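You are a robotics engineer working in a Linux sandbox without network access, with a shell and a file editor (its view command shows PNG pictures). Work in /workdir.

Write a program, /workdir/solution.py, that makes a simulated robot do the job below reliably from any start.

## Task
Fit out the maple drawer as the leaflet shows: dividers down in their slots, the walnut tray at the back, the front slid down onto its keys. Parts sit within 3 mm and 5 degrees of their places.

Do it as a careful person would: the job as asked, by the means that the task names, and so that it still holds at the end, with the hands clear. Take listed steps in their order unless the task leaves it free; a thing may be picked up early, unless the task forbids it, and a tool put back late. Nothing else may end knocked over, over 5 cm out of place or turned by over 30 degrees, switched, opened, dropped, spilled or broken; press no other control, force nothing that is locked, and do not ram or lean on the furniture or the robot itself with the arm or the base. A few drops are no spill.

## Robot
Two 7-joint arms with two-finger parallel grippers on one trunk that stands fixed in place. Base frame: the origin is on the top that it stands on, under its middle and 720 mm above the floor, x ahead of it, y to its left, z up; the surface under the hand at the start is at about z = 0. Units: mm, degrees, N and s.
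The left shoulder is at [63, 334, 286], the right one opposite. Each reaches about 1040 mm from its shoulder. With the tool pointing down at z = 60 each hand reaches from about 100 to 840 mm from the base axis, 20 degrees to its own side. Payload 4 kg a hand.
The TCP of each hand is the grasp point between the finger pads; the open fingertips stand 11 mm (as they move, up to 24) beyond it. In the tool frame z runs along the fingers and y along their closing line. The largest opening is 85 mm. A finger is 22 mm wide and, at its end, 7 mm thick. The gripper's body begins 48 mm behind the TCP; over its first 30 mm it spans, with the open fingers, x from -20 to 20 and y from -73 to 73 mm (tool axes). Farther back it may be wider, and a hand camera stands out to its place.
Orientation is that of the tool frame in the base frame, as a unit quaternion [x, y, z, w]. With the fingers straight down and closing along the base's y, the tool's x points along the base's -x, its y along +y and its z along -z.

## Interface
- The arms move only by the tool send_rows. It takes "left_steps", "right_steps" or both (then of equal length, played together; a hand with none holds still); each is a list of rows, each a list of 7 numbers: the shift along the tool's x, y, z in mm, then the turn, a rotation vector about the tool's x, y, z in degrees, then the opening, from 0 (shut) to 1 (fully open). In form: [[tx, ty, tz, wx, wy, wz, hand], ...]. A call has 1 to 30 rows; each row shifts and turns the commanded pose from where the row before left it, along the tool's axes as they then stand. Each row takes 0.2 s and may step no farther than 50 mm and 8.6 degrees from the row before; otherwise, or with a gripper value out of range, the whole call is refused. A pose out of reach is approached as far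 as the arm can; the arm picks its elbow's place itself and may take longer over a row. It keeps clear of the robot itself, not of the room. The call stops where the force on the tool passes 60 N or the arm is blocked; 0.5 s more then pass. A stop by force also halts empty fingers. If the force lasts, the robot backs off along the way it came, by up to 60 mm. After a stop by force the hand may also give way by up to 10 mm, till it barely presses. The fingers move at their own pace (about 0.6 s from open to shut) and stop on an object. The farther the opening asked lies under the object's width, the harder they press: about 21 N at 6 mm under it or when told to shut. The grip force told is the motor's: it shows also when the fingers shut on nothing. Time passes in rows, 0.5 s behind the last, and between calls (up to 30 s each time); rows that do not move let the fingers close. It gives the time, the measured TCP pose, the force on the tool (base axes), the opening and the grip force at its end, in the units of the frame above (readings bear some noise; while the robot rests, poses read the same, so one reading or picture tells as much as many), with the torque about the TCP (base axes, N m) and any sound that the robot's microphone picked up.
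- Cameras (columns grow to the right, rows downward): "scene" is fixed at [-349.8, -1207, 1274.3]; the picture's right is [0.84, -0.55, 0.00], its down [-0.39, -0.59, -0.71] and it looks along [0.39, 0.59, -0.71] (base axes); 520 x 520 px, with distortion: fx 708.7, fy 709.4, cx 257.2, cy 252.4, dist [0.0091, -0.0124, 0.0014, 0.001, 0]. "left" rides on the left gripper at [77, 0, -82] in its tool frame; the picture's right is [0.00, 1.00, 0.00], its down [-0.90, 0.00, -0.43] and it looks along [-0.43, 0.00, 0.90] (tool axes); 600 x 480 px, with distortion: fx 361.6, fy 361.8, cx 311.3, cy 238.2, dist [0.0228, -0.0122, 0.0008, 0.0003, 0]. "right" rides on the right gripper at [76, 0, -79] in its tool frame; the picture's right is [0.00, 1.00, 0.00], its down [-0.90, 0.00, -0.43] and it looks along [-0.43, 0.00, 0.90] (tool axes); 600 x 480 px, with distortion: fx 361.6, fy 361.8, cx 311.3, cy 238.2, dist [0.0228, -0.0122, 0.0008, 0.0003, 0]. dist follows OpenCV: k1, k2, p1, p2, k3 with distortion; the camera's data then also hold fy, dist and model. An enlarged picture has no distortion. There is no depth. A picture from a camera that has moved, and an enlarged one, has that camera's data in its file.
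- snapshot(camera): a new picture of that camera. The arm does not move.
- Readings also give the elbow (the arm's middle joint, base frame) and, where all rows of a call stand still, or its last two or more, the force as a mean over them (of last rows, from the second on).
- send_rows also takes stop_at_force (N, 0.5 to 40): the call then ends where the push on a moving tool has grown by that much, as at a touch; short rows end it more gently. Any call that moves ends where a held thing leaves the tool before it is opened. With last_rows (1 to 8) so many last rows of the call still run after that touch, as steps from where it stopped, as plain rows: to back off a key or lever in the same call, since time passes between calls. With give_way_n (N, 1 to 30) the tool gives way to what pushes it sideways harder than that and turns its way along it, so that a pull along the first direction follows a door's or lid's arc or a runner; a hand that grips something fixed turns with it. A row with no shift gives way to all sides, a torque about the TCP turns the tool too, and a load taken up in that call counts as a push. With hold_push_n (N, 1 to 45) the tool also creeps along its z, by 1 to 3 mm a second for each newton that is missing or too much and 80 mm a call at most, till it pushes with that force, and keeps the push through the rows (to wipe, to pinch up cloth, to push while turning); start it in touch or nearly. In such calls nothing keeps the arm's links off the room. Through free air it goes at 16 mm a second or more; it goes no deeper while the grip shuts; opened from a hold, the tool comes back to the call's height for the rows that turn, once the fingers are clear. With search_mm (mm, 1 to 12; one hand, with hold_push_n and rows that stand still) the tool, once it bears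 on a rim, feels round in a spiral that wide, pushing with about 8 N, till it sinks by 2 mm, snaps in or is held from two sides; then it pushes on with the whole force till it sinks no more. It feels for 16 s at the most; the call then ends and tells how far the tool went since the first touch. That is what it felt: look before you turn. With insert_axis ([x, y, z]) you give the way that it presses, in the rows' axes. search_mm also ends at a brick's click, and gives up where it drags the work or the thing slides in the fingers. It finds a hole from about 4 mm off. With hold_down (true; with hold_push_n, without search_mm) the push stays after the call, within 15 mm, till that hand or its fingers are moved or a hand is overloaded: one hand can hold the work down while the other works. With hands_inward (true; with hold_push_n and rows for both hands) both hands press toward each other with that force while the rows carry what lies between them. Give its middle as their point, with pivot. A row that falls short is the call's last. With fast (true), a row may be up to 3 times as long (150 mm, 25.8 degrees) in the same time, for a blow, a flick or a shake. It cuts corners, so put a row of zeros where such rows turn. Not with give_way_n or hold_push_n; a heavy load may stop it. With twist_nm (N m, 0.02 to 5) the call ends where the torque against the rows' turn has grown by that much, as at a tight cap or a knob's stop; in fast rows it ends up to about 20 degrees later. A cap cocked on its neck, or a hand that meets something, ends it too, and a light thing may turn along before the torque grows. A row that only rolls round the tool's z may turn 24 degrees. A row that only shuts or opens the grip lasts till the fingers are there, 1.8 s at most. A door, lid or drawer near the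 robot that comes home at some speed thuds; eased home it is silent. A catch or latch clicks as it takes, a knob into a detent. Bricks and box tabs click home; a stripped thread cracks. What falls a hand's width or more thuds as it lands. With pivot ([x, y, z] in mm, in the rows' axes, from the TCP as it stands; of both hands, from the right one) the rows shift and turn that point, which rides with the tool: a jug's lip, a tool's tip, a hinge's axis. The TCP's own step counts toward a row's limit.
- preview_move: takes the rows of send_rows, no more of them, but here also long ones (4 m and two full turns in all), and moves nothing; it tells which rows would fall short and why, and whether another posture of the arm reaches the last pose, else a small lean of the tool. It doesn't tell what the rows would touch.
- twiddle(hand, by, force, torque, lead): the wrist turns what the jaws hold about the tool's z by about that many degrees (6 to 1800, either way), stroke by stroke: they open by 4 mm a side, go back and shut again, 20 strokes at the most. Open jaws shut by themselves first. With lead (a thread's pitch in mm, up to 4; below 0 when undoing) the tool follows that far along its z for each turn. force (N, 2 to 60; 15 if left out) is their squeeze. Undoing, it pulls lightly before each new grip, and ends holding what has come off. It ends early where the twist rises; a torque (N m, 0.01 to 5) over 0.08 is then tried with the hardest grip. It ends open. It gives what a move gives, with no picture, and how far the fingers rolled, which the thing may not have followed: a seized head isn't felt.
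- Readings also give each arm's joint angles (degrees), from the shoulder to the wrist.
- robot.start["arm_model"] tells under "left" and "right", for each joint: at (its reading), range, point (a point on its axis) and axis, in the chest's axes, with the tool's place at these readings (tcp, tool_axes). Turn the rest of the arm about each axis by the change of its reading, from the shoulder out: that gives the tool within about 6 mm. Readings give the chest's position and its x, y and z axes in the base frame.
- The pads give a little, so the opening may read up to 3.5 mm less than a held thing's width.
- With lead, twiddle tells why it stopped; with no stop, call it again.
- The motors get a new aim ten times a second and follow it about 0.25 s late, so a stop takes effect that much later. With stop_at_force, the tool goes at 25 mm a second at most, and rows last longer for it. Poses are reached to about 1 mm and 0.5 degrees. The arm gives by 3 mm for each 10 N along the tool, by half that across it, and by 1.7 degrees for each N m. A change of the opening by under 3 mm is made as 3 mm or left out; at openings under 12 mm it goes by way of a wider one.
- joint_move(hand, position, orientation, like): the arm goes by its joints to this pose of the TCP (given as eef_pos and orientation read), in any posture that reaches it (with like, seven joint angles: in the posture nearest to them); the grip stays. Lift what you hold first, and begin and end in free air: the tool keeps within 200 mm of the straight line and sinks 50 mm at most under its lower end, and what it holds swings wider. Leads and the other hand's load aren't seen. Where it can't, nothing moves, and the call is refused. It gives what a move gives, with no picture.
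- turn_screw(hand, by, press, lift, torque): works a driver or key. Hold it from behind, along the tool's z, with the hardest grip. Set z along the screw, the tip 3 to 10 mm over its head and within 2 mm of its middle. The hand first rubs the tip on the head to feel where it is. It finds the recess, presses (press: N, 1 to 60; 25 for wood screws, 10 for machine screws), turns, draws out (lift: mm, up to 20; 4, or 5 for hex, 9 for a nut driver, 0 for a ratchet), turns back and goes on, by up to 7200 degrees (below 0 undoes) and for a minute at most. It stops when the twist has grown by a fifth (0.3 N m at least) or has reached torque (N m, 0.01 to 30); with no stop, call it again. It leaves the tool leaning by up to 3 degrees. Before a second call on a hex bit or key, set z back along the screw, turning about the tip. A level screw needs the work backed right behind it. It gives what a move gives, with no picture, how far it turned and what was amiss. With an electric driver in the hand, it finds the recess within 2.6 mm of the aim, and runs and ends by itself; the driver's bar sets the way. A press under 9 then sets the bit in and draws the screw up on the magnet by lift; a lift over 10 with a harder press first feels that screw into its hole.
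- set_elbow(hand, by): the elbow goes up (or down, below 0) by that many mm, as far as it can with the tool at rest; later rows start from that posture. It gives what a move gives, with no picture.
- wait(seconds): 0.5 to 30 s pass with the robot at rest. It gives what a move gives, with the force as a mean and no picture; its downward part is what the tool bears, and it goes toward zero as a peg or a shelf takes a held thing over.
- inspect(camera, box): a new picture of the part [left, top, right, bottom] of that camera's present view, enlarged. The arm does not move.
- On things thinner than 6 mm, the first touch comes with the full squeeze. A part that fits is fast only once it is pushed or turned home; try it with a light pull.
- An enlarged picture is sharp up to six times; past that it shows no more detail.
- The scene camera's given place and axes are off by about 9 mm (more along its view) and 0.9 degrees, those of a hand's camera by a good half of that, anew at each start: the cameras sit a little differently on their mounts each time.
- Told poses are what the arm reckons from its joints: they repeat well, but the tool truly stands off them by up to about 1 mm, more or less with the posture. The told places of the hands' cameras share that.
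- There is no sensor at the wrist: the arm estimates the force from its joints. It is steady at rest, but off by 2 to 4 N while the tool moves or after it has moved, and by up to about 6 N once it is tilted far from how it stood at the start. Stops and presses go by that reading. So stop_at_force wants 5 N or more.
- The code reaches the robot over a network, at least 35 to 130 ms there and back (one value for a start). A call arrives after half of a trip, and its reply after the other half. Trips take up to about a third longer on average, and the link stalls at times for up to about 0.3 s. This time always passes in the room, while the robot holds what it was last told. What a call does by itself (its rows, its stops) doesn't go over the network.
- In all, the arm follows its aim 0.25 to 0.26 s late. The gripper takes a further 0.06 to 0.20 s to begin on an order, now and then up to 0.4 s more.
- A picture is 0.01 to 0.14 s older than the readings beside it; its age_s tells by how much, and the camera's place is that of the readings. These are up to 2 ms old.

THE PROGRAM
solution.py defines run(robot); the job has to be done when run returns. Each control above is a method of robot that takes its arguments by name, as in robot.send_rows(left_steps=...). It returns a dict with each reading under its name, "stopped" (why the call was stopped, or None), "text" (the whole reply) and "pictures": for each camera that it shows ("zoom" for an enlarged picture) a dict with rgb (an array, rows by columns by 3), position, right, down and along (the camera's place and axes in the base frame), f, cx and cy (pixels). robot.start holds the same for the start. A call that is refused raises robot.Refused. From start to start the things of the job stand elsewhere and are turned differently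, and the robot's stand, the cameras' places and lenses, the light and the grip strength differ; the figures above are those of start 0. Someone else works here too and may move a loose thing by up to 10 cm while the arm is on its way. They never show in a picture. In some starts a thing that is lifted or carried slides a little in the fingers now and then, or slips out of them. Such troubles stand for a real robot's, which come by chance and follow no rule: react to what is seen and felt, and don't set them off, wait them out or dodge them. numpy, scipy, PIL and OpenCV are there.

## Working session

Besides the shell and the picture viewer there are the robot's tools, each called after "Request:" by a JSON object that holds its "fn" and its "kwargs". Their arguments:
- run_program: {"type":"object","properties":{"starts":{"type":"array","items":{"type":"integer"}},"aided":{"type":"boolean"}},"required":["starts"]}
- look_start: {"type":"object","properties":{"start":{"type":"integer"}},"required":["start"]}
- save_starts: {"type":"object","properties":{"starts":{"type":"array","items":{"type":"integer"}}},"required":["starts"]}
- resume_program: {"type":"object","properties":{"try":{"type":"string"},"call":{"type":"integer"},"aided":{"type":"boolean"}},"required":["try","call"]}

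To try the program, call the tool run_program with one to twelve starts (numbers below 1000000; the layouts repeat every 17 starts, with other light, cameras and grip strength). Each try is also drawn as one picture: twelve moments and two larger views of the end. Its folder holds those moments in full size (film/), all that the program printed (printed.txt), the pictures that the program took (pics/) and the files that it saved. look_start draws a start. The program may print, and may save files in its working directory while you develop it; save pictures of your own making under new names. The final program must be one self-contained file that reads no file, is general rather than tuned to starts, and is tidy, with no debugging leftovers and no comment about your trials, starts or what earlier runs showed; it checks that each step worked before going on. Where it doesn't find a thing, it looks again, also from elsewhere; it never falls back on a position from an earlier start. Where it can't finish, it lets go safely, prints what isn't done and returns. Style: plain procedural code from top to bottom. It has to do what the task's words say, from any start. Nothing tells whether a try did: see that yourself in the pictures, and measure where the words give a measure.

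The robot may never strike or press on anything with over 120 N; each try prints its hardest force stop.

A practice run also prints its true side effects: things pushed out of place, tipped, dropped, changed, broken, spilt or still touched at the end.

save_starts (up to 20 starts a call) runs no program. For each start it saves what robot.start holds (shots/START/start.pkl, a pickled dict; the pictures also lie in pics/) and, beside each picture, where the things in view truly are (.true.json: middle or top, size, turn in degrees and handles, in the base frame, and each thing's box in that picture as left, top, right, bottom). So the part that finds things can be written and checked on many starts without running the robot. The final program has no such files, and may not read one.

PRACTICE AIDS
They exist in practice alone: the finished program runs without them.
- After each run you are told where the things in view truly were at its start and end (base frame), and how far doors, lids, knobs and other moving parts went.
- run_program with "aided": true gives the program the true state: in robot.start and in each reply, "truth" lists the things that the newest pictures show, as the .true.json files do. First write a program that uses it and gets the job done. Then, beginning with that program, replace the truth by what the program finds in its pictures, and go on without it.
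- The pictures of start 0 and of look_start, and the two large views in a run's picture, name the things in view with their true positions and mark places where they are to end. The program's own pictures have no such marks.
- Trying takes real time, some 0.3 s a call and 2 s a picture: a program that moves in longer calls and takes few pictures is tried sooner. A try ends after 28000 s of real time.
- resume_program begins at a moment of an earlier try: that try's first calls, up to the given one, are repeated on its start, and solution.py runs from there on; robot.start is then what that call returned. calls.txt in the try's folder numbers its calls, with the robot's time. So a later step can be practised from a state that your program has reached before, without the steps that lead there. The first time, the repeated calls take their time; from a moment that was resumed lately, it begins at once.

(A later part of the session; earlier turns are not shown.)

```bash
cd /workdir; cat src/b_vision.py
```

```text
# ---------------------------------------------------------------- seeing

def make_view(picture):
    """A picture without distortion, with the told pose of the hand that took it."""
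    lens = np.array([[picture['f'], 0, picture['cx']],
                     [0, picture.get('fy', picture['f']), picture['cy']], [0, 0, 1]])
    image = np.sqrt(picture['rgb'].astype(np.float32) + 8)
    if picture.get('dist') is not None:
        maps = cv2.initUndistortRectifyMap(lens, np.array(picture['dist'], float), None, lens,
                                           image.shape[1::-1], cv2.CV_32FC1)
        image = cv2.remap(image, *maps, cv2.INTER_CUBIC, borderMode=cv2.BORDER_REPLICATE)
    axes = Rotation.from_matrix(np.stack([picture[k] for k in ('right', 'down', 'along')], 1))
    eye = frame(axes.as_matrix(), picture['position'])
    return SimpleNamespace(image=image, lens=lens, eye=eye, hand=eye @ inv(MOUNT), blockers=[],
                           field=edge_field(image, 0.8))


def edge_field(image, blur):
    """For each pixel, how clear an edge it lies on, times (cos, sin) of twice its direction."""
    image = cv2.GaussianBlur(image, (0, 0), blur)
    gx, gy = cv2.Sobel(image, cv2.CV_32F, 1, 0), cv2.Sobel(image, cv2.CV_32F, 0, 1)
    field = np.dstack([(gx * gx - gy * gy).sum(2), (2 * gx * gy).sum(2)])
    power = norm(field, axis=2)
    floor = 6 * np.median(power[power > 0]) + 0.5 * cv2.GaussianBlur(power, (0, 0), 2.5)
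    return field / (power + floor)[..., None]


def pixels(view, seen):
    """Where points, given in the camera's frame, lie in its picture."""
    depth = np.maximum(seen[..., 2:], 1)
    return seen[..., :2] / depth * view.lens.diagonal()[:2] + view.lens[:2, 2]


def behind(blocks, eye, points):
    """Which points the blocks hide from the eye; all in the blocks' frame."""
    ray = eye - points
    ray[np.abs(ray) < 1e-9] = 1e-9
    low = (blocks[:, None, 0] + 0.2 - points) / ray
    high = (blocks[:, None, 1] - 0.2 - points) / ray
    enter, leave = np.minimum(low, high).max(2), np.maximum(low, high).min(2)
    return ((leave > np.maximum(enter, 0)) & (enter < 1)).any(0)


def in_sight(view, shape, pose, others):
    """The shape's edge points and directions that the view can show."""
    seen = carry(inv(view.eye) @ pose, shape.points)
    spot = pixels(view, seen)
    good = (seen[:, 2] > 20) & (spot > 6).all(1) & (spot < np.array(view.image.shape[1::-1]) - 7).all(1)
    for blocks, place in [(shape.blocks, pose)] + view.blockers + list(others):
        good &= ~behind(blocks, (inv(place) @ view.eye)[:3, 3], carry(inv(place) @ pose, shape.points))
    slant = norm(np.cross(seen, shape.ways @ (inv(view.eye) @ pose)[:3, :3].T), axis=1) / norm(seen, axis=1)
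    good &= slant > 0.2
    return shape.points[good], shape.ways[good]


def projected(view, poses, points, ways):
    """Pixels of edge points for each of several poses, and the edges' unit normals there."""
    poses = (inv(view.eye) @ poses).astype(np.float32)
    turns = poses[:, :3, :3].transpose(0, 2, 1)
    seen = points.astype(np.float32) @ turns + poses[:, None, :3, 3]
    way = ways.astype(np.float32) @ turns
    run = way[..., :2] * seen[..., 2:] - seen[..., :2] * way[..., 2:]
    run /= np.sqrt((run * run).sum(2, keepdims=True)) + 1e-6
    return pixels(view, seen), run[..., ::-1] * np.float32([-1, 1])


def agreement(sights, poses):
    """For each pose, how well the edge points in sight lie on edges of the pictures (up to 1)."""
    total, count = np.zeros(len(poses)), 0
    for view, points, ways in sights:
        if len(points):
            spot, normal = projected(view, poses, points, ways)
            field = cv2.remap(view.field, spot.astype(np.float32), None, cv2.INTER_LINEAR)
            nx, ny = normal[..., 0], normal[..., 1]
            total += (field[..., 0] * (nx * nx - ny * ny) + field[..., 1] * 2 * nx * ny).sum(1)
            count += len(points)
    return total / (count + 5)


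def settle(views, shape, pose, spread, others=(), tries=600):
    """The best of many poses within about the spread (six numbers) of a guess, and its score."""
    chance = np.random.default_rng(0)
    best, width, score = np.zeros((1, 6)), np.array(spread, float), 0.0
    for _ in range(5):
        sights = [(view, *in_sight(view, shape, pose @ shift(*best[0]), others)) for view in views]
        thin = 1 + sum(len(sight[1]) for sight in sights) // 400
        sights = [(view, points[::thin], ways[::thin]) for view, points, ways in sights]
        steps = np.vstack([best, best[chance.integers(len(best), size=tries)]
                           + chance.uniform(-1, 1, (tries, 6)) * width])
        poses = np.tile(np.eye(4), (len(steps), 1, 1))
        poses[:, :3, :3] = Rotation.from_rotvec(steps[:, 3:], degrees=True).as_matrix()
        poses[:, :3, 3] = steps[:, :3]
        scores = agreement(sights, pose @ poses)
        best, score = steps[np.argsort(-scores)[:8]], scores.max()
        width *= 0.45
        tries = max(200, tries // 2)
    return pose @ shift(*best[0]), score


def nearest_edges(view, spot, normal, reach):
    """How far along each normal the clearest edge within reach lies, and whether there is one."""
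    steps = np.arange(-reach - 1.5, reach + 1.6, 0.5)
    line = spot[:, None] + steps[:, None] * normal[:, None]
    along = (normal[:, ::-1] * [1, -1])[:, None]
    profile = sum(cv2.remap(view.image, (line + k * along).astype(np.float32), None, cv2.INTER_CUBIC)
                  for k in (-2, -1, 0, 1, 2)) / 5
    slope = norm(profile[:, 2:] - profile[:, :-2], axis=2)
    left, middle, right = slope[:, :-2], slope[:, 1:-1], slope[:, 2:]
    steps = steps[2:-2]
    peaks = middle * (middle >= left) * (middle > right) * np.exp(-(steps / reach) ** 2)
    pick = np.arange(len(spot)), peaks.argmax(1)
    bend = np.minimum(left[pick] - 2 * middle[pick] + right[pick], -1e-6)
    return steps[pick[1]] + 0.25 * (left - right)[pick] / bend, peaks[pick] > 0.2


def refine(views, shape, pose, doubt, others=(), guess=None):
    """Lay the shape's edges on those of the pictures. doubt says how far the pose may leave the guess."""
    guess = pose if guess is None else guess
    weight = 1 / np.maximum(doubt, 1e-3) ** 2
    nudges = np.array([np.eye(4)] + [shift(*row) for row in 0.2 * np.eye(6)])
    for reach in (3, 2, 1.5, 1.5):
        slopes, misses = [np.zeros((0, 6))], [np.zeros(0)]
        for view in views:
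            points, ways = in_sight(view, shape, pose, others)
            if len(points):
                spot, normal = projected(view, pose @ nudges, points, ways)
                zoom = max(1.0, view.lens[0, 0] / 700)
                miss, found = nearest_edges(view, spot[0], normal[0], reach * zoom)
                slopes.append(((spot[1:] - spot[0]) * normal[0]).sum(2).T[found] / 0.2 / zoom)
                misses.append(miss[found] / zoom)
        slope, miss = np.vstack(slopes), np.concatenate(misses)
        step, away = np.zeros(6), numbers(inv(guess) @ pose)
        for _ in range(6):
            trust = 1 / (0.4 ** 2 + (miss - slope @ step) ** 2 * (3 / reach) ** 2)
            step = np.linalg.solve((slope.T * trust) @ slope + np.diag(weight),
                                   (slope.T * trust) @ miss - weight * away)
        pose = pose @ shift(*step)
    return pose


def score_of(views, shape, pose, others=()):
    return agreement([(view, *in_sight(view, shape, pose, others)) for view in views], pose[None])[0]


def candidates(view, shape, height, count):
    """Level poses at which the outline of the shape's top shows best, anywhere in the picture."""
    cell, size = 2.5, 400
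    eye, look = view.eye[:3, 3], view.eye[:3, :3] @ [0, -0.15, 1]
    corner = (eye + look * (height - eye[2]) / look[2])[:2] - cell * size / 2
    plane = np.array([[cell, 0, corner[0]], [0, cell, corner[1]], [0, 0, height], [0, 0, 1]])
    warp = view.lens @ (inv(view.eye) @ plane)[:3]
    flags = cv2.INTER_LINEAR | cv2.WARP_INVERSE_MAP
    flat = cv2.warpPerspective(cv2.GaussianBlur(view.image, (0, 0), 0.6), warp, (size, size), flags=flags)
    field = edge_field(flat, 0.7) * cv2.erode((flat[..., 0] > 0).astype(np.uint8), np.ones((7, 7)))[..., None]
    spectrum = fft.fft2(field[..., 0] + np.complex64(1j) * field[..., 1])
    top = (shape.points[:, 2] > -13) & (shape.ways[:, 2] == 0)
    points = (shape.points[top, 0] + 1j * shape.points[top, 1]) / cell
    normals = -(shape.ways[top, 0] + 1j * shape.ways[top, 1]) ** 2
    best, heading = np.zeros((size, size), np.float32), np.zeros((size, size))
    for yaw in np.arange(0, 180, 1.5):
        turn = np.exp(1j * np.radians(yaw))
        spots = np.round(points * turn)
        stamp = np.zeros((size, size), np.complex64)
        np.add.at(stamp, (spots.imag.astype(int), spots.real.astype(int)), normals * turn ** 2)
        score = fft.ifft2(spectrum * fft.fft2(stamp).conj()).real
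        heading[score > best] = yaw
        best = np.maximum(best, score)
    rows, columns = np.nonzero(best == cv2.dilate(best, np.ones((5, 5))))
    order = np.argsort(-best[rows, columns])[:count]
    return [shift(*(corner + cell * np.array([columns[k], rows[k]])), height, rz=heading[rows[k], columns[k]])
            for k in order]


def clearance(points, others):
    """The least distance of the points from the blocks; below zero inside one."""
    least = 99.0
    for blocks, place in others:
        local = carry(inv(place), points)
        out = np.maximum(blocks[:, None, 0] - local, local - blocks[:, None, 1])
        least = min(least, (norm(np.maximum(out, 0), axis=2) + np.minimum(out.max(2), 0)).min())
    return least


def locate(views, shape, height, others=(), spread=(5, 5, 1, 0, 0, 1.5), count=8):
    """Look for an upright thing all over the pictures, where nothing else stands: its best pose and score."""
    found = [(np.eye(4), 0.0)]
    for view in views:
        free = [pose for pose in candidates(view, shape, height, 5 * count)
                if clearance(carry(pose, shape.points), others) > -2]
        found += [settle([view], shape, pose @ turn, spread, others, 300)
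                  for pose in free[:count] for turn in (np.eye(4), HALF_TURN)]
    return max(found, key=lambda entry: entry[1])
```

```bash
cd /workdir; cat src/c_motion.py src/d_finding.py
```

```text
# ---------------------------------------------------------------- moving

SHOULDER = {'left': np.array([60.0, 330.0]), 'right': np.array([60.0, -330.0])}
SIDE = {'left': 1, 'right': -1}
OTHER = {'left': 'right', 'right': 'left'}
TIP = 24.5
CARRY_HEIGHT = 255


def hand_pose(job, hand):
    """The hand's last reading, less the steady offset between readings and the camera's told place."""
    pose = frame(Rotation.from_quat(job.reply[hand + '_orientation']).as_matrix(), job.reply[hand + '_eef_pos'])
    offset = np.mean(job.offsets[hand][-6:], 0)
    return frame(shift(0, 0, 0, *offset[3:])[:3, :3] @ pose[:3, :3], pose[:3, 3] + offset[:3])


def between(start, end, step=45.0, turn=8.0):
    """Poses on the straight way from start to end, without the start."""
    spin = numbers(inv(start) @ end)[3:]
    way = end[:3, 3] - start[:3, 3]
    count = int(max(1, np.ceil(norm(way) / step), np.ceil(norm(spin) / turn)))
    return [frame(start[:3, :3] @ shift(0, 0, 0, *(spin * k / count))[:3, :3], start[:3, 3] + way * k / count)
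            for k in range(1, count + 1)]


def follow(job, hand, poses, **options):
    """Send the hand through the poses, a row each. Tells whether it went all the way."""
    for first in range(0, len(poses), 30):
        chain = [job.aim[hand]] + list(poses[first:first + 30])
        rows = [[*map(float, numbers(inv(a) @ b)), job.opening[hand] / 85] for a, b in zip(chain, chain[1:])]
        job.reply = job.robot.send_rows(**{hand + '_steps': rows}, **options)
        job.aim[hand] = chain[-1]
        if job.reply['stopped'] or norm(hand_pose(job, hand)[:3, 3] - chain[-1][:3, 3]) > 12:
            log('STOP', job.reply['stopped'], [l for l in job.reply['text'].split('\n') if 'reach' in l or 'meet' in l]) #dev
            job.aim[hand] = hand_pose(job, hand)
            return False
    return True


def move(job, hand, target, step=45.0, rest=0, **options):
    return follow(job, hand, between(job.aim[hand], target, step) + [target] * rest, **options)


def set_fingers(job, hand, opening):
    job.opening[hand] = opening
    follow(job, hand, [job.aim[hand]] * 2)
    return job.reply[hand + '_opening']


def bearing(hand, pose):
    way = pose[:2, 3] - SHOULDER[hand]
    return np.degrees(np.arctan2(way[1], way[0]))


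def posture(hand, pose):
    """The arm at this pose with its elbow up: wrist from shoulder, elbow height, wrist bend and turn."""
    wrist = pose[:3, 3] - 309.5 * pose[:3, 2] - np.r_[SHOULDER[hand], 286]
    span = np.clip(norm(wrist), 120, 734)
    rise = np.arctan2(wrist[2], norm(wrist[:2])) + np.arccos((421 ** 2 + span ** 2 - 314 ** 2) / (842 * span))
    elbow = 421 * np.r_[np.cos(rise) * wrist[:2] / norm(wrist[:2]), np.sin(rise)]
    forearm = (wrist - elbow) @ pose[:3, :3] / 314
    return SimpleNamespace(wrist=wrist, elbow=elbow[2] + 286, bend=np.degrees(np.arccos(np.clip(forearm[2], -1, 1))),
                           turn=np.degrees(np.arctan2(forearm[1], forearm[0])))


def strain(hand, pose):
    """Zero where the arm is at ease; grows as the pose nears or passes the ends of its joints."""
    arm = posture(hand, pose)
    excess = [256 - norm(arm.wrist), norm(arm.wrist) - 715, 150 - norm(arm.wrist[:2]),
              arm.bend - 110, 15 - arm.bend, abs(arm.turn) - 155]
    return np.maximum(excess, 0).sum()


def raise_elbow(job, hand):
    sag = posture(hand, job.aim[hand]).elbow - job.reply[hand + '_elbow'][2]
    if sag > 15:
        job.reply = job.robot.set_elbow(hand=hand, by=float(sag))
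        log('elbow', sag, job.reply[hand + '_joint angles'], job.reply['stopped'], numbers(inv(job.aim[hand]) @ hand_pose(job, hand))) #dev


def travel(job, hand, target, height=CARRY_HEIGHT, lane=None):
    """Go to a pose over everything on the table, turning the way that the wrist allows."""
    start = job.aim[hand]
    spots = [start[:3, 3].copy(), target[:3, 3].copy()]
    for spot in spots:
        spot[2] = max(spot[2], height)
    first, last = [np.array([np.clip(x, *lane) if lane else x, y, z]) for x, y, z in spots]
    wrist = -SIDE[hand] * job.reply[hand + '_joint angles'][6]
    arms = posture(hand, start), posture(hand, target)
    swing = np.diff([np.degrees(np.arctan2(arm.wrist[1], arm.wrist[0])) for arm in arms])[0]
    spin = arms[1].turn - wrist - wrap(arms[0].turn - wrist) + swing
    spin += wrap(yaw_of(target) - yaw_of(start) - spin)
    tilts = [shift(rz=-yaw_of(pose))[:3, :3] @ pose[:3, :3] for pose in (start, target)]
    tilt = Rotation.from_matrix(tilts[0].T @ tilts[1]).as_rotvec(degrees=True)
    count = int(max(1, np.ceil(norm(last - first) / 45), np.ceil(np.hypot(spin, norm(tilt)) / 7.5)))
    route = [frame(start[:3, :3], spots[0]), frame(start[:3, :3], first)]
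    for part in np.arange(1, count + 1) / count:
        turn = shift(rz=yaw_of(start) + spin * part)[:3, :3] @ tilts[0] @ shift(0, 0, 0, *(tilt * part))[:3, :3]
        route.append(frame(turn, first + (last - first) * part))
    route += [frame(target[:3, :3], spots[1]), target]
    poses = [pose for a, b in zip([start] + route, route) if not np.allclose(a, b, atol=1e-6)
             for pose in between(a, b)]
    arrived = follow(job, hand, poses + [target] * 2)
    log('travel', hand, target[:3, 3].round(), round(yaw_of(target)), arrived, job.reply[hand + '_joint angles'], round(arms[1].turn)) #dev
    raise_elbow(job, hand)
    return arrived


def tool_pose(x, y, z, yaw, pitch=0.0):
    """Fingers down; at yaw 180 the camera is on the far side of the hand."""
    return shift(x, y, z, rz=yaw) @ DOWN @ shift(ry=pitch)


def view_pose(spot, yaw, distance, pitch=0.0):
    """The hand's pose that has the spot a little above the middle of its picture."""
    pose = tool_pose(0, 0, 0, yaw, pitch)
    pose[:3, 3] = spot - carry(pose @ MOUNT, distance * np.array([0, -0.15, 0.99]))
    return pose


def park(job, hand):
    travel(job, hand, tool_pose(400, SIDE[hand] * 570, 330, 180), 330)


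def finger_blocks(opening):
    """What the gripper hides from its camera, in the tool's frame."""
    half = opening / 2
    blocks = [((-38, -40, -160), (38, 40, -48))]
    for reach, inner, outer, back, ahead in ((12, half - 0.8, half + 14, -15, 25.5), (20, half - 1, half + 36, -40, -13)):
        blocks += [((-reach, inner, back), (reach, outer, ahead)), ((-reach, -outer, back), (reach, -inner, ahead))]
    return np.array(blocks, float)


def look(job, hand, window=None):
    """A view from the hand's camera where it stands, enlarged if a window of pixels is given."""
    if window is None:
        view = make_view(job.robot.snapshot(camera=hand)['pictures'][hand])
    else:
        view = make_view(job.robot.inspect(camera=hand, box=window)['pictures']['zoom'])
    reading = frame(Rotation.from_quat(job.reply[hand + '_orientation']).as_matrix(), job.reply[hand + '_eef_pos'])
    job.offsets[hand].append(np.r_[reading[:3, 3] * -1 + view.hand[:3, 3], numbers(view.hand @ inv(reading))[3:]])
    view.blockers = [(finger_blocks(job.reply[hand + '_opening']), view.hand)]
    view.told, view.eye = view.eye, view.eye @ job.mount[hand]
    seen(view) #dev
    return view


# ---------------------------------------------------------------- finding the things

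HEIGHTS = {'box': 85, 'tray': 33, 'front': 107}
RACK_BASES = [np.array([[(-outer, -end, -46), (outer, end, -40)], [(-outer, -end, -46), (12 - outer, end, -26)],
                        [(outer - 12, -end, -46), (outer, end, -26)]], float) for outer, end in ((65, 90), (25, 129))]
GOOD_SCORE = 0.42


def new_thing(job, kind, pose):
    thing = SimpleNamespace(kind=kind, shape=SHAPES[kind], pose=pose, parent=None, seat=None)
    job.things.append(thing)
    return thing


def place_of(thing):
    return thing.pose if thing.parent is None else place_of(thing.parent) @ thing.seat


def obstacles(job, *but):
    return [(t.shape.blocks, place_of(t)) for t in job.things if not any(t is b for b in but)]


def survey(job, hand, x, y):
    travel(job, hand, tool_pose(x, y, 490, 180), 330)
    return look(job, hand)


def calibrate(job, hand, view):
    """Find the box, and from its looks from several sides how the camera really sits on the hand."""
    shape = SHAPES['box']
    corners = np.array([(x, y, z) for x in (-150, 150) for y in (-125, 125) for z in (0, -40)])
    box, score = locate([view], shape, 85, spread=(6, 6, 12, 0, 0, 1.5))
    log('box', score, numbers(box)) #dev
    if score < GOOD_SCORE:
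        return None
    box, views, sights = level(box, 85), [view], []
    for turn, pitch in ((90, 0), (0, 20), (-90, 0)):
        yaw = bearing(hand, box) + 180 + SIDE[hand] * turn
        travel(job, hand, view_pose(box[:3, 3], yaw, 340, pitch), 280)
        views.append(look(job, hand))
    for view in views:
        pose, _ = settle([view], shape, box, (20, 20, 14, 1, 1, 2), tries=3000)
        pose, _ = settle([view], shape, pose, (4, 4, 6, 1.5, 1.5, 0.7))
        sights.append(inv(view.eye) @ refine([view], shape, pose, (20, 20, 20, 3, 3, 3)))

    def misfit(guess):
        mount, place = shift(*guess[:6]), box @ shift(*guess[6:])
        gaps = [(carry(view.told @ mount @ sight, corners) - carry(place, corners)).ravel() * 300 / sight[2, 3]
                for view, sight in zip(views, sights)]
        return np.concatenate(gaps + [guess[:3] / 20, guess[3:6] / 2, guess[8:11] * [1.0, 4, 4]])

    result = least_squares(misfit, np.zeros(12))
    log('calib', hand, result.x, result.fun.std()) #dev
    if result.fun.std() > 0.6:
        return None
    job.mount[hand] = shift(*result.x[:6])
    for view in views:
        view.eye = view.told @ job.mount[hand]
    return box @ shift(*result.x[6:])


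def find_rack(job, hand, number, views):
    """Find a rack by the parts that stand in it, and take a closer look at each of them."""
    members = RACKS[number]
    group = group_shape([(SHAPES[kind], place) for kind, place in members])
    others = obstacles(job)
    pose, score = locate(views, group, 46, others)
    log('rack', score, numbers(pose)) #dev
    if score < GOOD_SCORE:
        return False
    yaw = min((yaw_of(pose) + turn for turn in (90, -90)), key=lambda a: abs(wrap(a - bearing(hand, pose) - 180)))
    travel(job, hand, view_pose(pose[:3, 3], yaw, 320))
    close = [look(job, hand)]
    pose, _ = settle(close, group, pose, (3, 3, 2, 0, 0, 1), others)
    pose = refine(close, group, pose, (5, 5, 1, 0.1, 0.1, 1), others)
    for kind, place in members:
        thing = new_thing(job, kind, pose @ place)
        log(kind, numbers(thing.pose), score_of(close, thing.shape, thing.pose, others)) #dev
    job.racks.append((RACK_BASES[number], pose))
    return True


def easiest(hand, poses):
    return min(poses, key=lambda pose: strain(hand, pose) + abs(posture(hand, pose).turn) / 100)


def find_loose(job, hand, kind, views):
    """Find the tray or the front, and make sure of it and of its way round from two sides."""
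    shape, others = SHAPES[kind], obstacles(job)
    pose, score = locate(views, shape, HEIGHTS[kind], others, (5, 5, 4, 0, 0, 1.5))
    log(kind, score, numbers(pose)) #dev
    close = []
    for turn in (90, -90):
        travel(job, hand, easiest(hand, [view_pose(pose[:3, 3], yaw_of(pose) + turn + a, 330, -8) for a in (-30, 0, 30)]))
        close.append(look(job, hand))
    found = [settle(close, shape, pose @ turn, (8, 5, 4, 1, 1, 2), others, 1500) for turn in (np.eye(4), HALF_TURN)]
    pose, score = max(found, key=lambda entry: entry[1])
    pose = refine(close, shape, pose, (5, 5, 3, 1, 1, 2), others)
    log(kind, [f[1] for f in found], numbers(pose)) #dev
    show(close[0], [(shape, pose, others)]); show(close[1], [(shape, pose, others)]) #dev
    return new_thing(job, kind, pose) if score > GOOD_SCORE else None
```

```bash
cd /workdir; cat src/e_job.py; cat dev/wrap.py dev/build.py dev/data.py
```

```text
# ---------------------------------------------------------------- the job

def gripper_outline(opening):
    """Points on the outside of the gripper and its camera, in the tool's frame."""
    half = opening / 2
    edge = np.array([(11, half + 7, TIP), (11, half + 7, 19), (11, half + 13.5, 18), (11, half + 13.5, -13),
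                     (14, half + 29, -18.5), (14, half + 30.5, -22), (14, 62 + half / 4, -63), (38, 45, -110)])
    edge = np.vstack([np.linspace(a, b, 8) for a, b in zip(edge, edge[1:])])
    points = [edge * [x, y, 1] for x in (-1, -0.5, 0, 0.5, 1) for y in (-1, 1)]
    camera = [(x, y, -60) for x in np.linspace(50, 100, 6) for y in np.linspace(-45, 45, 10)]
    return np.vstack(points + [camera])


def thickness(thing):
    return {'tray': 8, 'front': 16}.get(thing.kind, 6)


def grips(thing):
    """Ways to hold a part from above, as (cost, the hand's pose in the part's frame), the best first."""
    tray, front = thing.kind == 'tray', thing.kind == 'front'
    options = [(lean / 2 + abs(along) / 4 - depth,
                shift(along, wall, -depth, rz=turn) @ DOWN @ shift(ry=lean) @ shift(z=-TIP))
               for wall in ((-48, 48) if tray else (0,))
               for along in ((0, -12, 12, -24, 24) if tray else (0,))
               for depth in range(10, 16 if front else 22, 2)
               for lean in ((0,) if tray else range(0, 55, 5))
               for turn in (0, 180)]
    return sorted(options, key=lambda option: option[0])


def choose_grip(job, hand, thing, parent, seats):
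    """The grip and the seat that the arm reaches with ease, with room at both ends of the way."""
    others = obstacles(job, thing) + job.racks
    wide, narrow = gripper_outline(thickness(thing) + 9), gripper_outline(thickness(thing) + 6)
    best = (np.inf, None, None)
    for cost, grip in grips(thing):
        for seat in seats:
            start, final = thing.pose @ grip, place_of(parent) @ seat @ grip
            total = cost + abs(posture(hand, final).turn) / 100
            total += sum(strain(hand, shift(z=z) @ pose) for pose, z in ((start, 0), (start, 110), (final, 0), (final, 190)))
            if total < best[0]:
                room = min(clearance(carry(start, wide), others), clearance(carry(final, narrow), others))
                total += 5 * max(0, 3 - room)
                if total < best[0]:
                    best = total, grip, seat
                    note = f'{thing.kind} {cost:.0f}/{total:.0f} lean {np.degrees(np.arccos(-grip[2, 2])):.0f} z {grip[2, 3]:.0f} room {room:.0f} turn {posture(hand, start).turn:.0f} {posture(hand, final).turn:.0f}' #dev
    log('grip', note) #dev
    return best[1:]


def drag_box(job, hand, way):
    """Take the box by the wall that faces against the way, and slide it along the table."""
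    box = job.box
    walls = [shift(0, -119), shift(144, 0, rz=90), shift(0, 119, rz=180), shift(-144, 0, rz=270)]
    wall = min(walls, key=lambda w: (box.pose @ w)[:3, 3] @ way)
    grip = easiest(hand, [box.pose @ wall @ shift(z=TIP - 16, rz=turn) @ DOWN for turn in (0, 180)])
    job.opening[hand] = 28
    travel(job, hand, shift(z=40) @ grip)
    move(job, hand, grip, stop_at_force=12)
    set_fingers(job, hand, 0)
    move(job, hand, shift(*way) @ grip, 3, 2)
    log('dragged', job.reply[hand + '_ft_force'], numbers(inv(job.aim[hand]) @ hand_pose(job, hand))) #dev
    set_fingers(job, hand, 28)
    move(job, hand, shift(z=40) @ job.aim[hand])
    box.pose = shift(*way) @ box.pose
    travel(job, hand, view_pose(box.pose[:3, 3], bearing(hand, box.pose) + 180, 340))
    views = [look(job, hand)]
    pose, score = settle(views, box.shape, box.pose, (15, 15, 1, 0, 0, 3), tries=2000)
    pose = refine(views, box.shape, pose, (5, 5, 0.5, 0.1, 0.1, 1))
    log('box off by', numbers(inv(box.pose) @ pose), score) #dev
    box.pose = pose


def make_room(job, hand):
    """Slide the box away from the rack if the hand or the front would not fit between them."""
    nearest = min((t for t in job.things if t.kind in ('long', 'cross') and t.parent is None),
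                  key=lambda t: norm(t.pose[:3, 3] - job.box.pose[:3, 3]))
    outline = carry(nearest.pose @ shift(z=TIP - 14) @ DOWN, gripper_outline(15))
    away = nearest.pose[:3, 1] * np.sign(nearest.pose[:3, 1] @ (job.box.pose - nearest.pose)[:3, 3]) * [1, 1, 0]
    front = np.array([(x, y, -80) for x in np.linspace(-155, 155, 32) for y in (-146, -125)])
    for distance in range(0, 40, 2):
        pose = shift(*(away * distance)) @ job.box.pose
        if min(clearance(outline, [(job.box.shape.blocks, pose)]), clearance(carry(pose, front), job.racks)) > 3:
            break
    log('room: shift', distance) #dev
    if distance:
        drag_box(job, hand, away * (distance + 3))


def pick(job, hand, thing, grip):
    job.opening[hand] = thickness(thing) + 9
    travel(job, hand, shift(z=110) @ thing.pose @ grip, 200)
    views, others = [look(job, hand)], obstacles(job, thing)
    pose, score = settle(views, thing.shape, thing.pose, (1, 2, 0, 0, 0, 0.7), others)
    pose = refine(views, thing.shape, pose, (0.5, 2, 0.3, 0.1, 0.05, 0.5), others, thing.pose)
    log('pick', thing.kind, score, numbers(inv(thing.pose) @ pose)) #dev
    show(views[0], [(thing.shape, pose, others)]) #dev
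    thing.pose = pose
    job.aim[hand] = views[0].hand
    move(job, hand, shift(z=26) @ pose @ grip)
    move(job, hand, pose @ grip, 5, 2, stop_at_force=10)
    width = set_fingers(job, hand, 0)
    held = inv(hand_pose(job, hand)) @ pose
    log('closed', width, job.reply[hand + '_grip_force'], numbers(inv(pose @ grip) @ hand_pose(job, hand)), job.reply[hand + '_ft_force']) #dev
    in_plane = numbers(grip @ held) * [1, 0, 1, 0, 1, 0]
    held = inv(grip) @ shift(*in_plane)
    move(job, hand, shift(z=25) @ job.aim[hand], 8)
    return held


def fit_held(job, views, thing, held):
    """The part's pose in the hand, by views from that hand's own camera."""
    local = [SimpleNamespace(**{**vars(v), 'eye': inv(v.hand) @ v.eye, 'blockers': [(v.blockers[0][0], np.eye(4))]})
             for v in views]
    pose, score = settle(local, thing.shape, held, (0, 1, 0, 0, 0, 0.5))
    pose = refine(local, thing.shape, pose, (0.3, 1, 0.1, 0.02, 0.05, 0.5), guess=held)
    free = refine(local, thing.shape, pose, (5, 1, 5, 0.02, 5, 0.5), guess=held) #dev
    log('held', round(score, 2), numbers(inv(held) @ pose), 'free', numbers(inv(held) @ free)) #dev
    return pose


def fit_parent(job, views, thing, held, parent):
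    others = obstacles(job, thing, parent)
    for view in views:
        view.blockers = view.blockers[:1] + [(thing.shape.blocks + [[-1], [1]], view.hand @ held)]
    guess = place_of(parent)
    pose, score = settle(views, parent.shape, guess, (3, 3, 1, 0, 0, 0.7), others)
    pose = refine(views, parent.shape, pose, (3, 3, 0.7, 0.1, 0.1, 1), others, guess)
    log('parent', round(score, 2), numbers(inv(guess) @ pose)) #dev
    show(views[-1], [(parent.shape, pose, others)]) #dev
    if parent.parent is None:
        parent.pose = pose
    else:
        parent.seat = inv(place_of(parent.parent)) @ pose
    return pose


MOUTHS = {'long': (77,), 'cross': (77, 20), 'middle': (40, 20), 'side': (77, 40, 20),
          'tray': (37,), 'slat': (28,), 'front': (71,)}


def sway(thing, row, size):
    """A small to and fro of the part: mostly sideways, a little lengthwise and round its upright."""
    side, along, twist = np.sin(2 * np.pi * row / np.array([8, 11, 13])) * size
    return shift(0.7 * along, side, rz=np.degrees(0.6 * twist / (thing.shape.size[0] / 2)))


def insert(job, hand, thing, held, parent, seat):
    mouths = MOUTHS[thing.kind]
    entry = mouths[0]
    goal = lambda up, side=0.0, extra=np.eye(4): place_of(parent) @ seat @ shift(0, side, up) @ extra @ inv(held)
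    hover = goal(0)
    hover[2, 3] = CARRY_HEIGHT
    travel(job, hand, hover, lane=(300, 400) if thing.shape.size[0] > 200 else None)
    log('carried', job.reply[hand + '_opening']) #dev
    views = [look(job, hand)]
    first = held
    true_held(job, views[-1], thing, held) #dev
    held = fit_held(job, views, thing, first)
    fit_parent(job, views, thing, held, parent)
    job.aim[hand] = views[0].hand
    if thing.kind == 'front':
        move(job, hand, goal(100, -6))
        move(job, hand, goal(78, -6), 5, 2)
        move(job, hand, goal(78, 1.0), 1.5, 3)
        log('at wall', numbers(inv(job.aim[hand]) @ hand_pose(job, hand)), job.reply[hand + '_ft_force']) #dev
        move(job, hand, goal(62, 1.0), 2, 2, stop_at_force=10)
        log('on keys', numbers(inv(job.aim[hand]) @ hand_pose(job, hand)), job.reply[hand + '_ft_force']) #dev
    else:
        move(job, hand, goal(entry + 12))
        follow(job, hand, [goal(entry + 12 - 8 * min(1, row / 20), 0, sway(thing, row, 2 * max(0, 1 - row / 24))) for row in range(1, 28)])
        views.append(look(job, hand))
        true_held(job, views[-1], thing, held) #dev
        held = fit_held(job, views, thing, first)
        fit_parent(job, views, thing, held, parent)
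        off = numbers(inv(place_of(parent) @ seat @ shift(z=entry + 4)) @ views[-1].hand @ held)
        log('off', off, 'lag', numbers(inv(job.aim[hand]) @ views[-1].hand)) #dev
        job.aim[hand] = views[-1].hand
        for mouth in mouths:
            move(job, hand, goal(mouth + 3), 5)
            follow(job, hand, [goal(mouth + 3 - 0.28 * min(row, 28), 0, sway(thing, row, 1.2 * (row < 28))) for row in range(1, 31)])
            log('PROBE', mouth, numbers(goal(mouth - 4.84) @ held)[:0], numbers(inv(job.aim[hand] @ held) @ hand_pose(job, hand) @ held), job.reply[hand + '_ft_force'], job.reply[hand + '_ft_torque']) #dev
    done = move(job, hand, goal(-1.5), 4, 3, stop_at_force=10)
    log('HOME', done, numbers(inv(goal(0) @ held) @ hand_pose(job, hand) @ held), job.reply[hand + '_ft_force']) #dev
    set_fingers(job, hand, thickness(thing) + 7)
    move(job, hand, shift(z=30) @ job.aim[hand], 10)
    thing.parent, thing.seat = parent, seat


def both_ways(seat):
    return [seat, seat @ HALF_TURN]


def fit_part(job, hand, kind, parent, seats):
    thing = next(t for t in job.things if t.kind == kind and t.parent is None)
    log('=====', kind) #dev
    grip, seat = choose_grip(job, hand, thing, parent, seats)
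    held = pick(job, hand, thing, grip)
    insert(job, hand, thing, held, parent, seat)
    return thing


def run(robot):
    hands = ('left', 'right')
    job = SimpleNamespace(robot=robot, reply=robot.start, things=[], racks=[], aim={},
                          offsets={hand: [np.zeros(6)] for hand in hands},
                          mount={hand: np.eye(4) for hand in hands}, opening={hand: 85.0 for hand in hands})
    watch(job) #dev
    for hand in hands:
        job.aim[hand] = hand_pose(job, hand)
    park(job, 'right')
    wide = [survey(job, 'left', 480, 80)]
    job.box = new_thing(job, 'box', calibrate(job, 'left', wide[0]))
    wide.append(survey(job, 'left', 500, 450))
    find_rack(job, 'left', 0, wide)
    find_loose(job, 'left', 'front', wide)
    make_room(job, 'left')
    for x in (-46, 46):
        fit_part(job, 'left', 'long', job.box, [shift(x, 0, -37, rz=90)])
    for y in (64, 12):
        fit_part(job, 'left', 'cross', job.box, both_ways(shift(0, y, -37)))
    park(job, 'left')
    wide = [survey(job, 'right', 480, -120)]
    job.box.pose = calibrate(job, 'right', wide[0])
    wide.append(survey(job, 'right', 480, -400))
    find_rack(job, 'right', 1, wide[1:])
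    find_loose(job, 'right', 'tray', wide[1:])
    fit_part(job, 'right', 'middle', job.box, both_ways(shift(0, -70, -37)))
    for turn in (0, 180):
        fit_part(job, 'right', 'side', job.box, [shift(0, -40, -37, rz=turn) @ shift(92.3)])
    tray = fit_part(job, 'right', 'tray', job.box, both_ways(shift(0, 59.8, -4)))
    for x in (-65.8, 0, 65.8):
        fit_part(job, 'right', 'slat', tray, both_ways(shift(x, rz=90)))
    park(job, 'right')
    fit_part(job, 'left', 'front', job.box, [shift(0, -133, 20)])
    park(job, 'left')


# ======== development wrapper (not part of the final program)
import os, pickle, traceback, time
np.set_printoptions(precision=2, suppress=True, linewidth=220, legacy='1.25')
DEV = SimpleNamespace(n=0, calls=[], job=None, file=None, truth={}, quiet=False)
def log(*a):
    if DEV.file is None: DEV.file = open('log.txt', 'w')
    print(f'[{DEV.n}]', *[round(float(x), 2) if isinstance(x, (float, np.floating)) else x for x in a], file=DEV.file, flush=True)
def watch(job): DEV.job = job
def seen(view): view.n = DEV.n
def show(view, items, sc=1.5):
    im = np.clip(view.image**2-8, 0, 255).astype(np.uint8)[:, :, ::-1]
    im = cv2.resize(im, None, fx=sc, fy=sc, interpolation=cv2.INTER_CUBIC)
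    for shape, pose, *o in items:
        pts, _ = in_sight(view, shape, pose, o[0] if o else ())
        for u in pixels(view, carry(inv(view.eye)@pose, pts)):
            cv2.circle(im, tuple(int(round(v*16)) for v in (u+.5)*sc-.5), 12, (255, 0, 0), -1, cv2.LINE_AA, 4)
    cv2.putText(im, str(view.n), (5, 25), 0, .8, (0, 0, 255), 2)
    cv2.imwrite(f'fit{view.n:03d}.jpg', im)
def _true(kind, near):
    best = None
    for t in DEV.calls[-1][2].get('truth', []):
        if kind in t['name'].replace('walnut top','') and (best is None or norm(np.array(t['centre'])-near) < norm(np.array(best['centre'])-near)): best = t
    return best
def true_held(job, view, thing, held):
    mid = carry(view.hand@held, thing.shape.blocks.reshape(-1, 3).min(0)+thing.shape.size/2)
    t = _true(thing.kind, mid)
    if t:
        d = (np.array(t['centre'])-mid)@(view.hand@held)[:3, :3]
        log('TRUE' + ('SLIP' if norm(d) > 3.5 or t['tilt'] else ''), d.round(1), 'tilt', t['tilt'])
def _slim(r):
    r = dict(r)
    if r.get('pictures'): r['pictures'] = {k: {a: (cv2.imencode('.png', b)[1] if a == 'rgb' else b) for a, b in p.items()} for k, p in r['pictures'].items()}
    return r
class _Spy:
    def __init__(s, robot):
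        s._r = robot; s.start = robot.start; s.Refused = robot.Refused; DEV.calls.append(('start', {}, _slim(robot.start)))
    def __getattr__(s, name):
        def call(**kw):
            DEV.n += 1
            try: r = getattr(s._r, name)(**kw)
            except s.Refused as e:
                log('REFUSED', name, e); DEV.calls.append((name, kw, str(e))); raise
            DEV.calls.append((name, kw, _slim(r)))
            for k in ('sound', 'sounds'):
                if r.get(k): log('SOUND', r[k])
            return r
        return call
_run = run
def run(robot):
    t0 = time.time()
    try: _run(_Spy(robot))
    except Exception:
        log(traceback.format_exc()); print(traceback.format_exc()[-400:])
    log('END', round(time.time()-t0), 's real')
    pickle.dump(DEV.calls, open('calls.pkl', 'wb'))
import sys,glob,re
src=''.join(open(f).read() for f in sorted(glob.glob('/workdir/src/[a-z]_*.py')))
if 'final' in sys.argv:
    src=''.join(l for l in src.splitlines(True) if not l.rstrip().endswith('#dev'))
else:
    for f in sys.argv[1:]: src+='\n'+open(f).read()
    src+=open('/workdir/dev/wrap.py').read()
compile(src,'solution.py','exec')
open('/workdir/solution.py','w').write(src); print(len(src.splitlines()),'lines')
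import sys,pickle,json,glob,time,numpy as np,cv2
np.set_printoptions(precision=2,suppress=True,linewidth=200)
for f in sorted(glob.glob('/workdir/src/[ab]_*.py')): exec(compile(open(f).read(),f,'exec'))
def truth_of(k):
    T={}
    for f in glob.glob(f'/workdir/shots/{k%17}/pics/*.true.json'):
        for t in json.load(open(f))['things']: T[(t['name'],tuple(t['centre']))]=t
    return list(T.values())
def kind_of(n):
    for k in('box','tray','long','cross','middle','side','slat','front','leaflet'):
        if k in n: return k
def true_pose(t):
    k=kind_of(t['name']); P=shift(*t['centre'][:2],t['foot_top_z'][1],rz=t['yaw'])
    return P@shift(y={'box':3,'front':12}.get(k,0))
def load(d):
    S={}
    for s in pickle.load(open(d+'/shots.pkl','rb')):
        p=dict(s['pic'])
        if p['rgb'].ndim<3: p['rgb']=cv2.imdecode(p['rgb'],1)
        S[s['name']]=p
    return S
def draw(view,items,sc=1.5):
    im=np.clip(view.image**2-8,0,255).astype(np.uint8)[:,:,::-1]
    im=cv2.resize(im,None,fx=sc,fy=sc,interpolation=cv2.INTER_CUBIC)
    for shape,pose,*o in items:
        pts,_=in_sight(view,shape,pose,o[0] if o else ())
        for u in pixels(view,carry(inv(view.eye)@pose,pts)):
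            cv2.circle(im,tuple(int(round(v*16)) for v in (u+.5)*sc-.5),12,(255,0,0),-1,cv2.LINE_AA,4)
    return im
def mont(ims,name,cols=2):
    ims=[cv2.resize(i,ims[0].shape[1::-1]) for i in ims]
    while len(ims)%cols: ims.append(ims[0]*0)
    cv2.imwrite(name,np.vstack([np.hstack(ims[i:i+cols]) for i in range(0,len(ims),cols)]))
def calls_of(d):
    C=pickle.load(open(d+'/calls.pkl','rb'))
    return C
def pic_of(C,n):
    p=dict(list(C[n][2]['pictures'].values())[0]); p['rgb']=cv2.imdecode(p['rgb'],1); return p
```

View /workdir/start0/pics/000_scene.png

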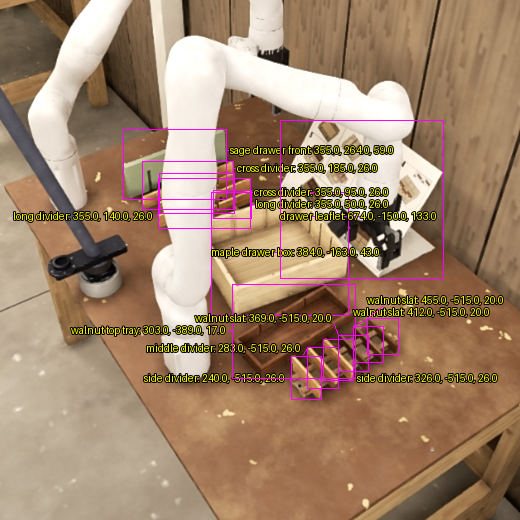

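```bash
cd /workdir; cat /tmp/t10.py; ls runs/010_start4 runs/010_start4/film | head -80; grep -n "travel" runs/010_start4/log.txt | tail -22
```

```text
exec(open('/workdir/dev/data.py').read())
for f in sorted(glob.glob('/workdir/src/[c-z]_*.py')): exec(compile(open(f).read(),f,'exec'))
OUT=[]
def log(*a): OUT.append(' '.join(map(str,a[1:])))
def drag_box(job,hand,way): job.box.pose=shift(*way)@job.box.pose
def pick(*a): pass
def insert(job,hand,thing,held,parent,seat): thing.parent,thing.seat=parent,seat
for k in range(17):
    T=truth_of(k); job=SimpleNamespace(things=[],racks=[]); OUT.clear()
    tp=lambda kind:[true_pose(t) for t in T if kind_of(t['name'])==kind]
    job.box=new_thing(job,'box',tp('box')[0])
    for i,P in enumerate((min(tp('long'),key=lambda p:p[1,3])@shift(y=67.5),tp('middle')[0]@shift(y=64.5))):
        job.racks.append((RACK_BASES[i],P))
        for a,b in RACKS[i]: new_thing(job,a,P@b)
    for a in('tray','front'): new_thing(job,a,tp(a)[0])
    make_room(job,'left')
    for x in (-46, 46): fit_part(job, 'left', 'long', job.box, [shift(x, 0, -37, rz=90)])
    for y in (64, 12): fit_part(job, 'left', 'cross', job.box, both_ways(shift(0, y, -37)))
    fit_part(job, 'right', 'middle', job.box, both_ways(shift(0, -70, -37)))
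    ss=[shift(0, -40, -37, rz=turn) @ shift(92.3) for turn in(0,180)]
    t=fit_part(job, 'right', 'side', job.box, ss)
    fit_part(job, 'right', 'side', job.box, [s for s in ss if s is not t.seat])
    tray = fit_part(job, 'right', 'tray', job.box, both_ways(shift(0, 59.8, -4)))
    for x in (-65.8, 0, 65.8): fit_part(job, 'right', 'slat', tray, both_ways(shift(x, rz=90)))
    fit_part(job, 'left', 'front', job.box, [shift(0, -133, 20)])
    def bad(o):
        a,b=o.split()[1].split('/'); return float(b)-float(a)>3 or 'lean 0' not in o
    print(k,'shift',OUT[0],tp('side')[0][:2,3],[o for o in OUT[1:] if '/' in o and bad(o)])
runs/010_start4:
calls.pkl
calls.txt
film
film.png
fit015.jpg
fit017.jpg
fit019.jpg
fit025.jpg
fit028.jpg
fit036.jpg
fit042.jpg
fit045.jpg
fit053.jpg
fit059.jpg
fit062.jpg
fit070.jpg
fit076.jpg
fit079.jpg
fit100.jpg
fit102.jpg
fit104.jpg
fit110.jpg
fit113.jpg
fit121.jpg
fit127.jpg
fit130.jpg
fit138.jpg
fit144.jpg
fit147.jpg
fit155.jpg
fit161.jpg
fit164.jpg
fit172.jpg
fit179.jpg
fit182.jpg
fit190.jpg
fit197.jpg
fit200.jpg
fit208.jpg
fit215.jpg
fit218.jpg
log.txt
pics
printed.txt
solution.py

runs/010_start4/film:
00_0s.png
01_28s.png
02_47s.png
03_69s.png
04_94s.png
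05_112s.png
06_143s.png
07_177s.png
08_226s.png
09_283s.png
10_334s.png
11_408s.png
83:[89] travel right [394. -49. 330.] 133 True [19.1, 20.1, -30.1, 80.6, 9.8, 82.1, -96.3] [195.9, -290.1, 682.0]
84:[91] travel right [333. -76. 323.] -137 True [4.6, -4.5, -34.6, 110.4, -4.6, 53.5, 5.4] [24.1, -339.0, 705.1]
85:[93] travel right [364. -17. 330.] -47 True [17.1, 22.5, -43.0, 80.3, 15.1, 82.9, 73.2] [212.0, -290.8, 675.8]
87:[95] travel right [ 480. -400.  490.] 180 True [-13.7, 18.7, -7.3, 49.7, 2.5, 111.7, 7.7] [188.8, -367.1, 684.9]
89:[97] travel right [ 363. -415.  272.] -180 True [-20.7, 3.5, -5.0, 109.7, 0.3, 66.7, 16.1] [82.0, -343.7, 706.1]
97:[99] travel right [ 334. -239.  239.] -126 True [-2.9, 2.9, -22.0, 117.2, 1.4, 60.0, 34.0] [79.1, -337.0, 706.0]
98:[101] travel right [ 334. -256.  239.] 126 True [-2.0, 2.1, -17.5, 118.0, 0.8, 59.9, -70.1] [73.2, -336.1, 706.1]
102:[103] travel right [ 282. -415.  162.] 90 True [-20.0, 3.7, 1.4, 134.2, -0.1, 42.2, -68.6] [84.0, -344.0, 706.0]
105:[109] travel right [ 385. -113.  255.] -178 True [11.8, 16.8, -28.6, 99.1, 8.8, 66.5, -40.4] [177.1, -312.1, 689.9]
118:[120] travel right [ 239. -415.  160.] 90 True [-19.4, -1.5, 5.2, 139.6, 1.1, 42.2, -66.1] [49.0, -332.1, 705.9]
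123:[126] travel right [477. -86. 255.] -178 True [-7.6, 51.2, -84.0, 80.7, 50.8, 91.1, -68.9] [380.0, -383.9, 554.0]
135:[137] travel right [ 325. -415.  160.] -90 True [-65.8, 73.0, -116.4, 127.1, 60.5, 99.5, 22.1] [211.1, -700.9, 414.0]
138:[143] travel right [292. -93. 255.] -178 True [-10.8, 18.2, -70.7, 108.2, 18.6, 66.5, -64.2] [181.0, -363.0, 686.9]
151:[154] travel right [ 328. -296.  147.] 180 True [-46.4, 22.3, -66.3, 130.0, 29.2, 44.2, -40.3] [160.2, -448.0, 677.0]
154:[160] travel right [381. -31. 255.] -178 True [6.2, 31.7, -58.8, 90.0, 28.0, 74.2, -66.7] [276.1, -315.0, 647.0]
166:[171] travel right [ 368. -416.  158.] 90 True [-44.7, 17.7, -36.0, 121.0, 14.6, 45.6, -90.4] [144.1, -422.1, 688.1]
169:[178] travel right [446.  19. 255.] -88 True [10.1, 48.2, -70.8, 72.5, 44.7, 88.0, 17.7] [366.1, -285.0, 571.0]
181:[189] travel right [ 411. -416.  158.] 90 True [-39.2, 22.7, -33.4, 113.8, 16.2, 48.2, -92.9] [179.2, -435.9, 675.2]
184:[196] travel right [380.  17. 255.] -88 True [9.4, 43.3, -73.4, 83.3, 41.6, 83.7, 9.9] [341.9, -292.9, 595.9]
196:[207] travel right [ 454. -416.  158.] 90 True [-33.8, 26.6, -29.4, 106.8, 16.0, 50.7, -93.1] [211.1, -437.9, 664.0]
199:[214] travel right [313.  14. 255.] -87 True [10.5, 38.0, -73.8, 91.5, 36.8, 79.0, 4.0] [312.1, -293.9, 620.9]
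209:[225] travel right [ 400. -570.  330.] 180 True [-81.6, 34.0, -80.0, 84.1, 33.3, 89.2, 3.1] [83.0, -558.9, 638.2]
```

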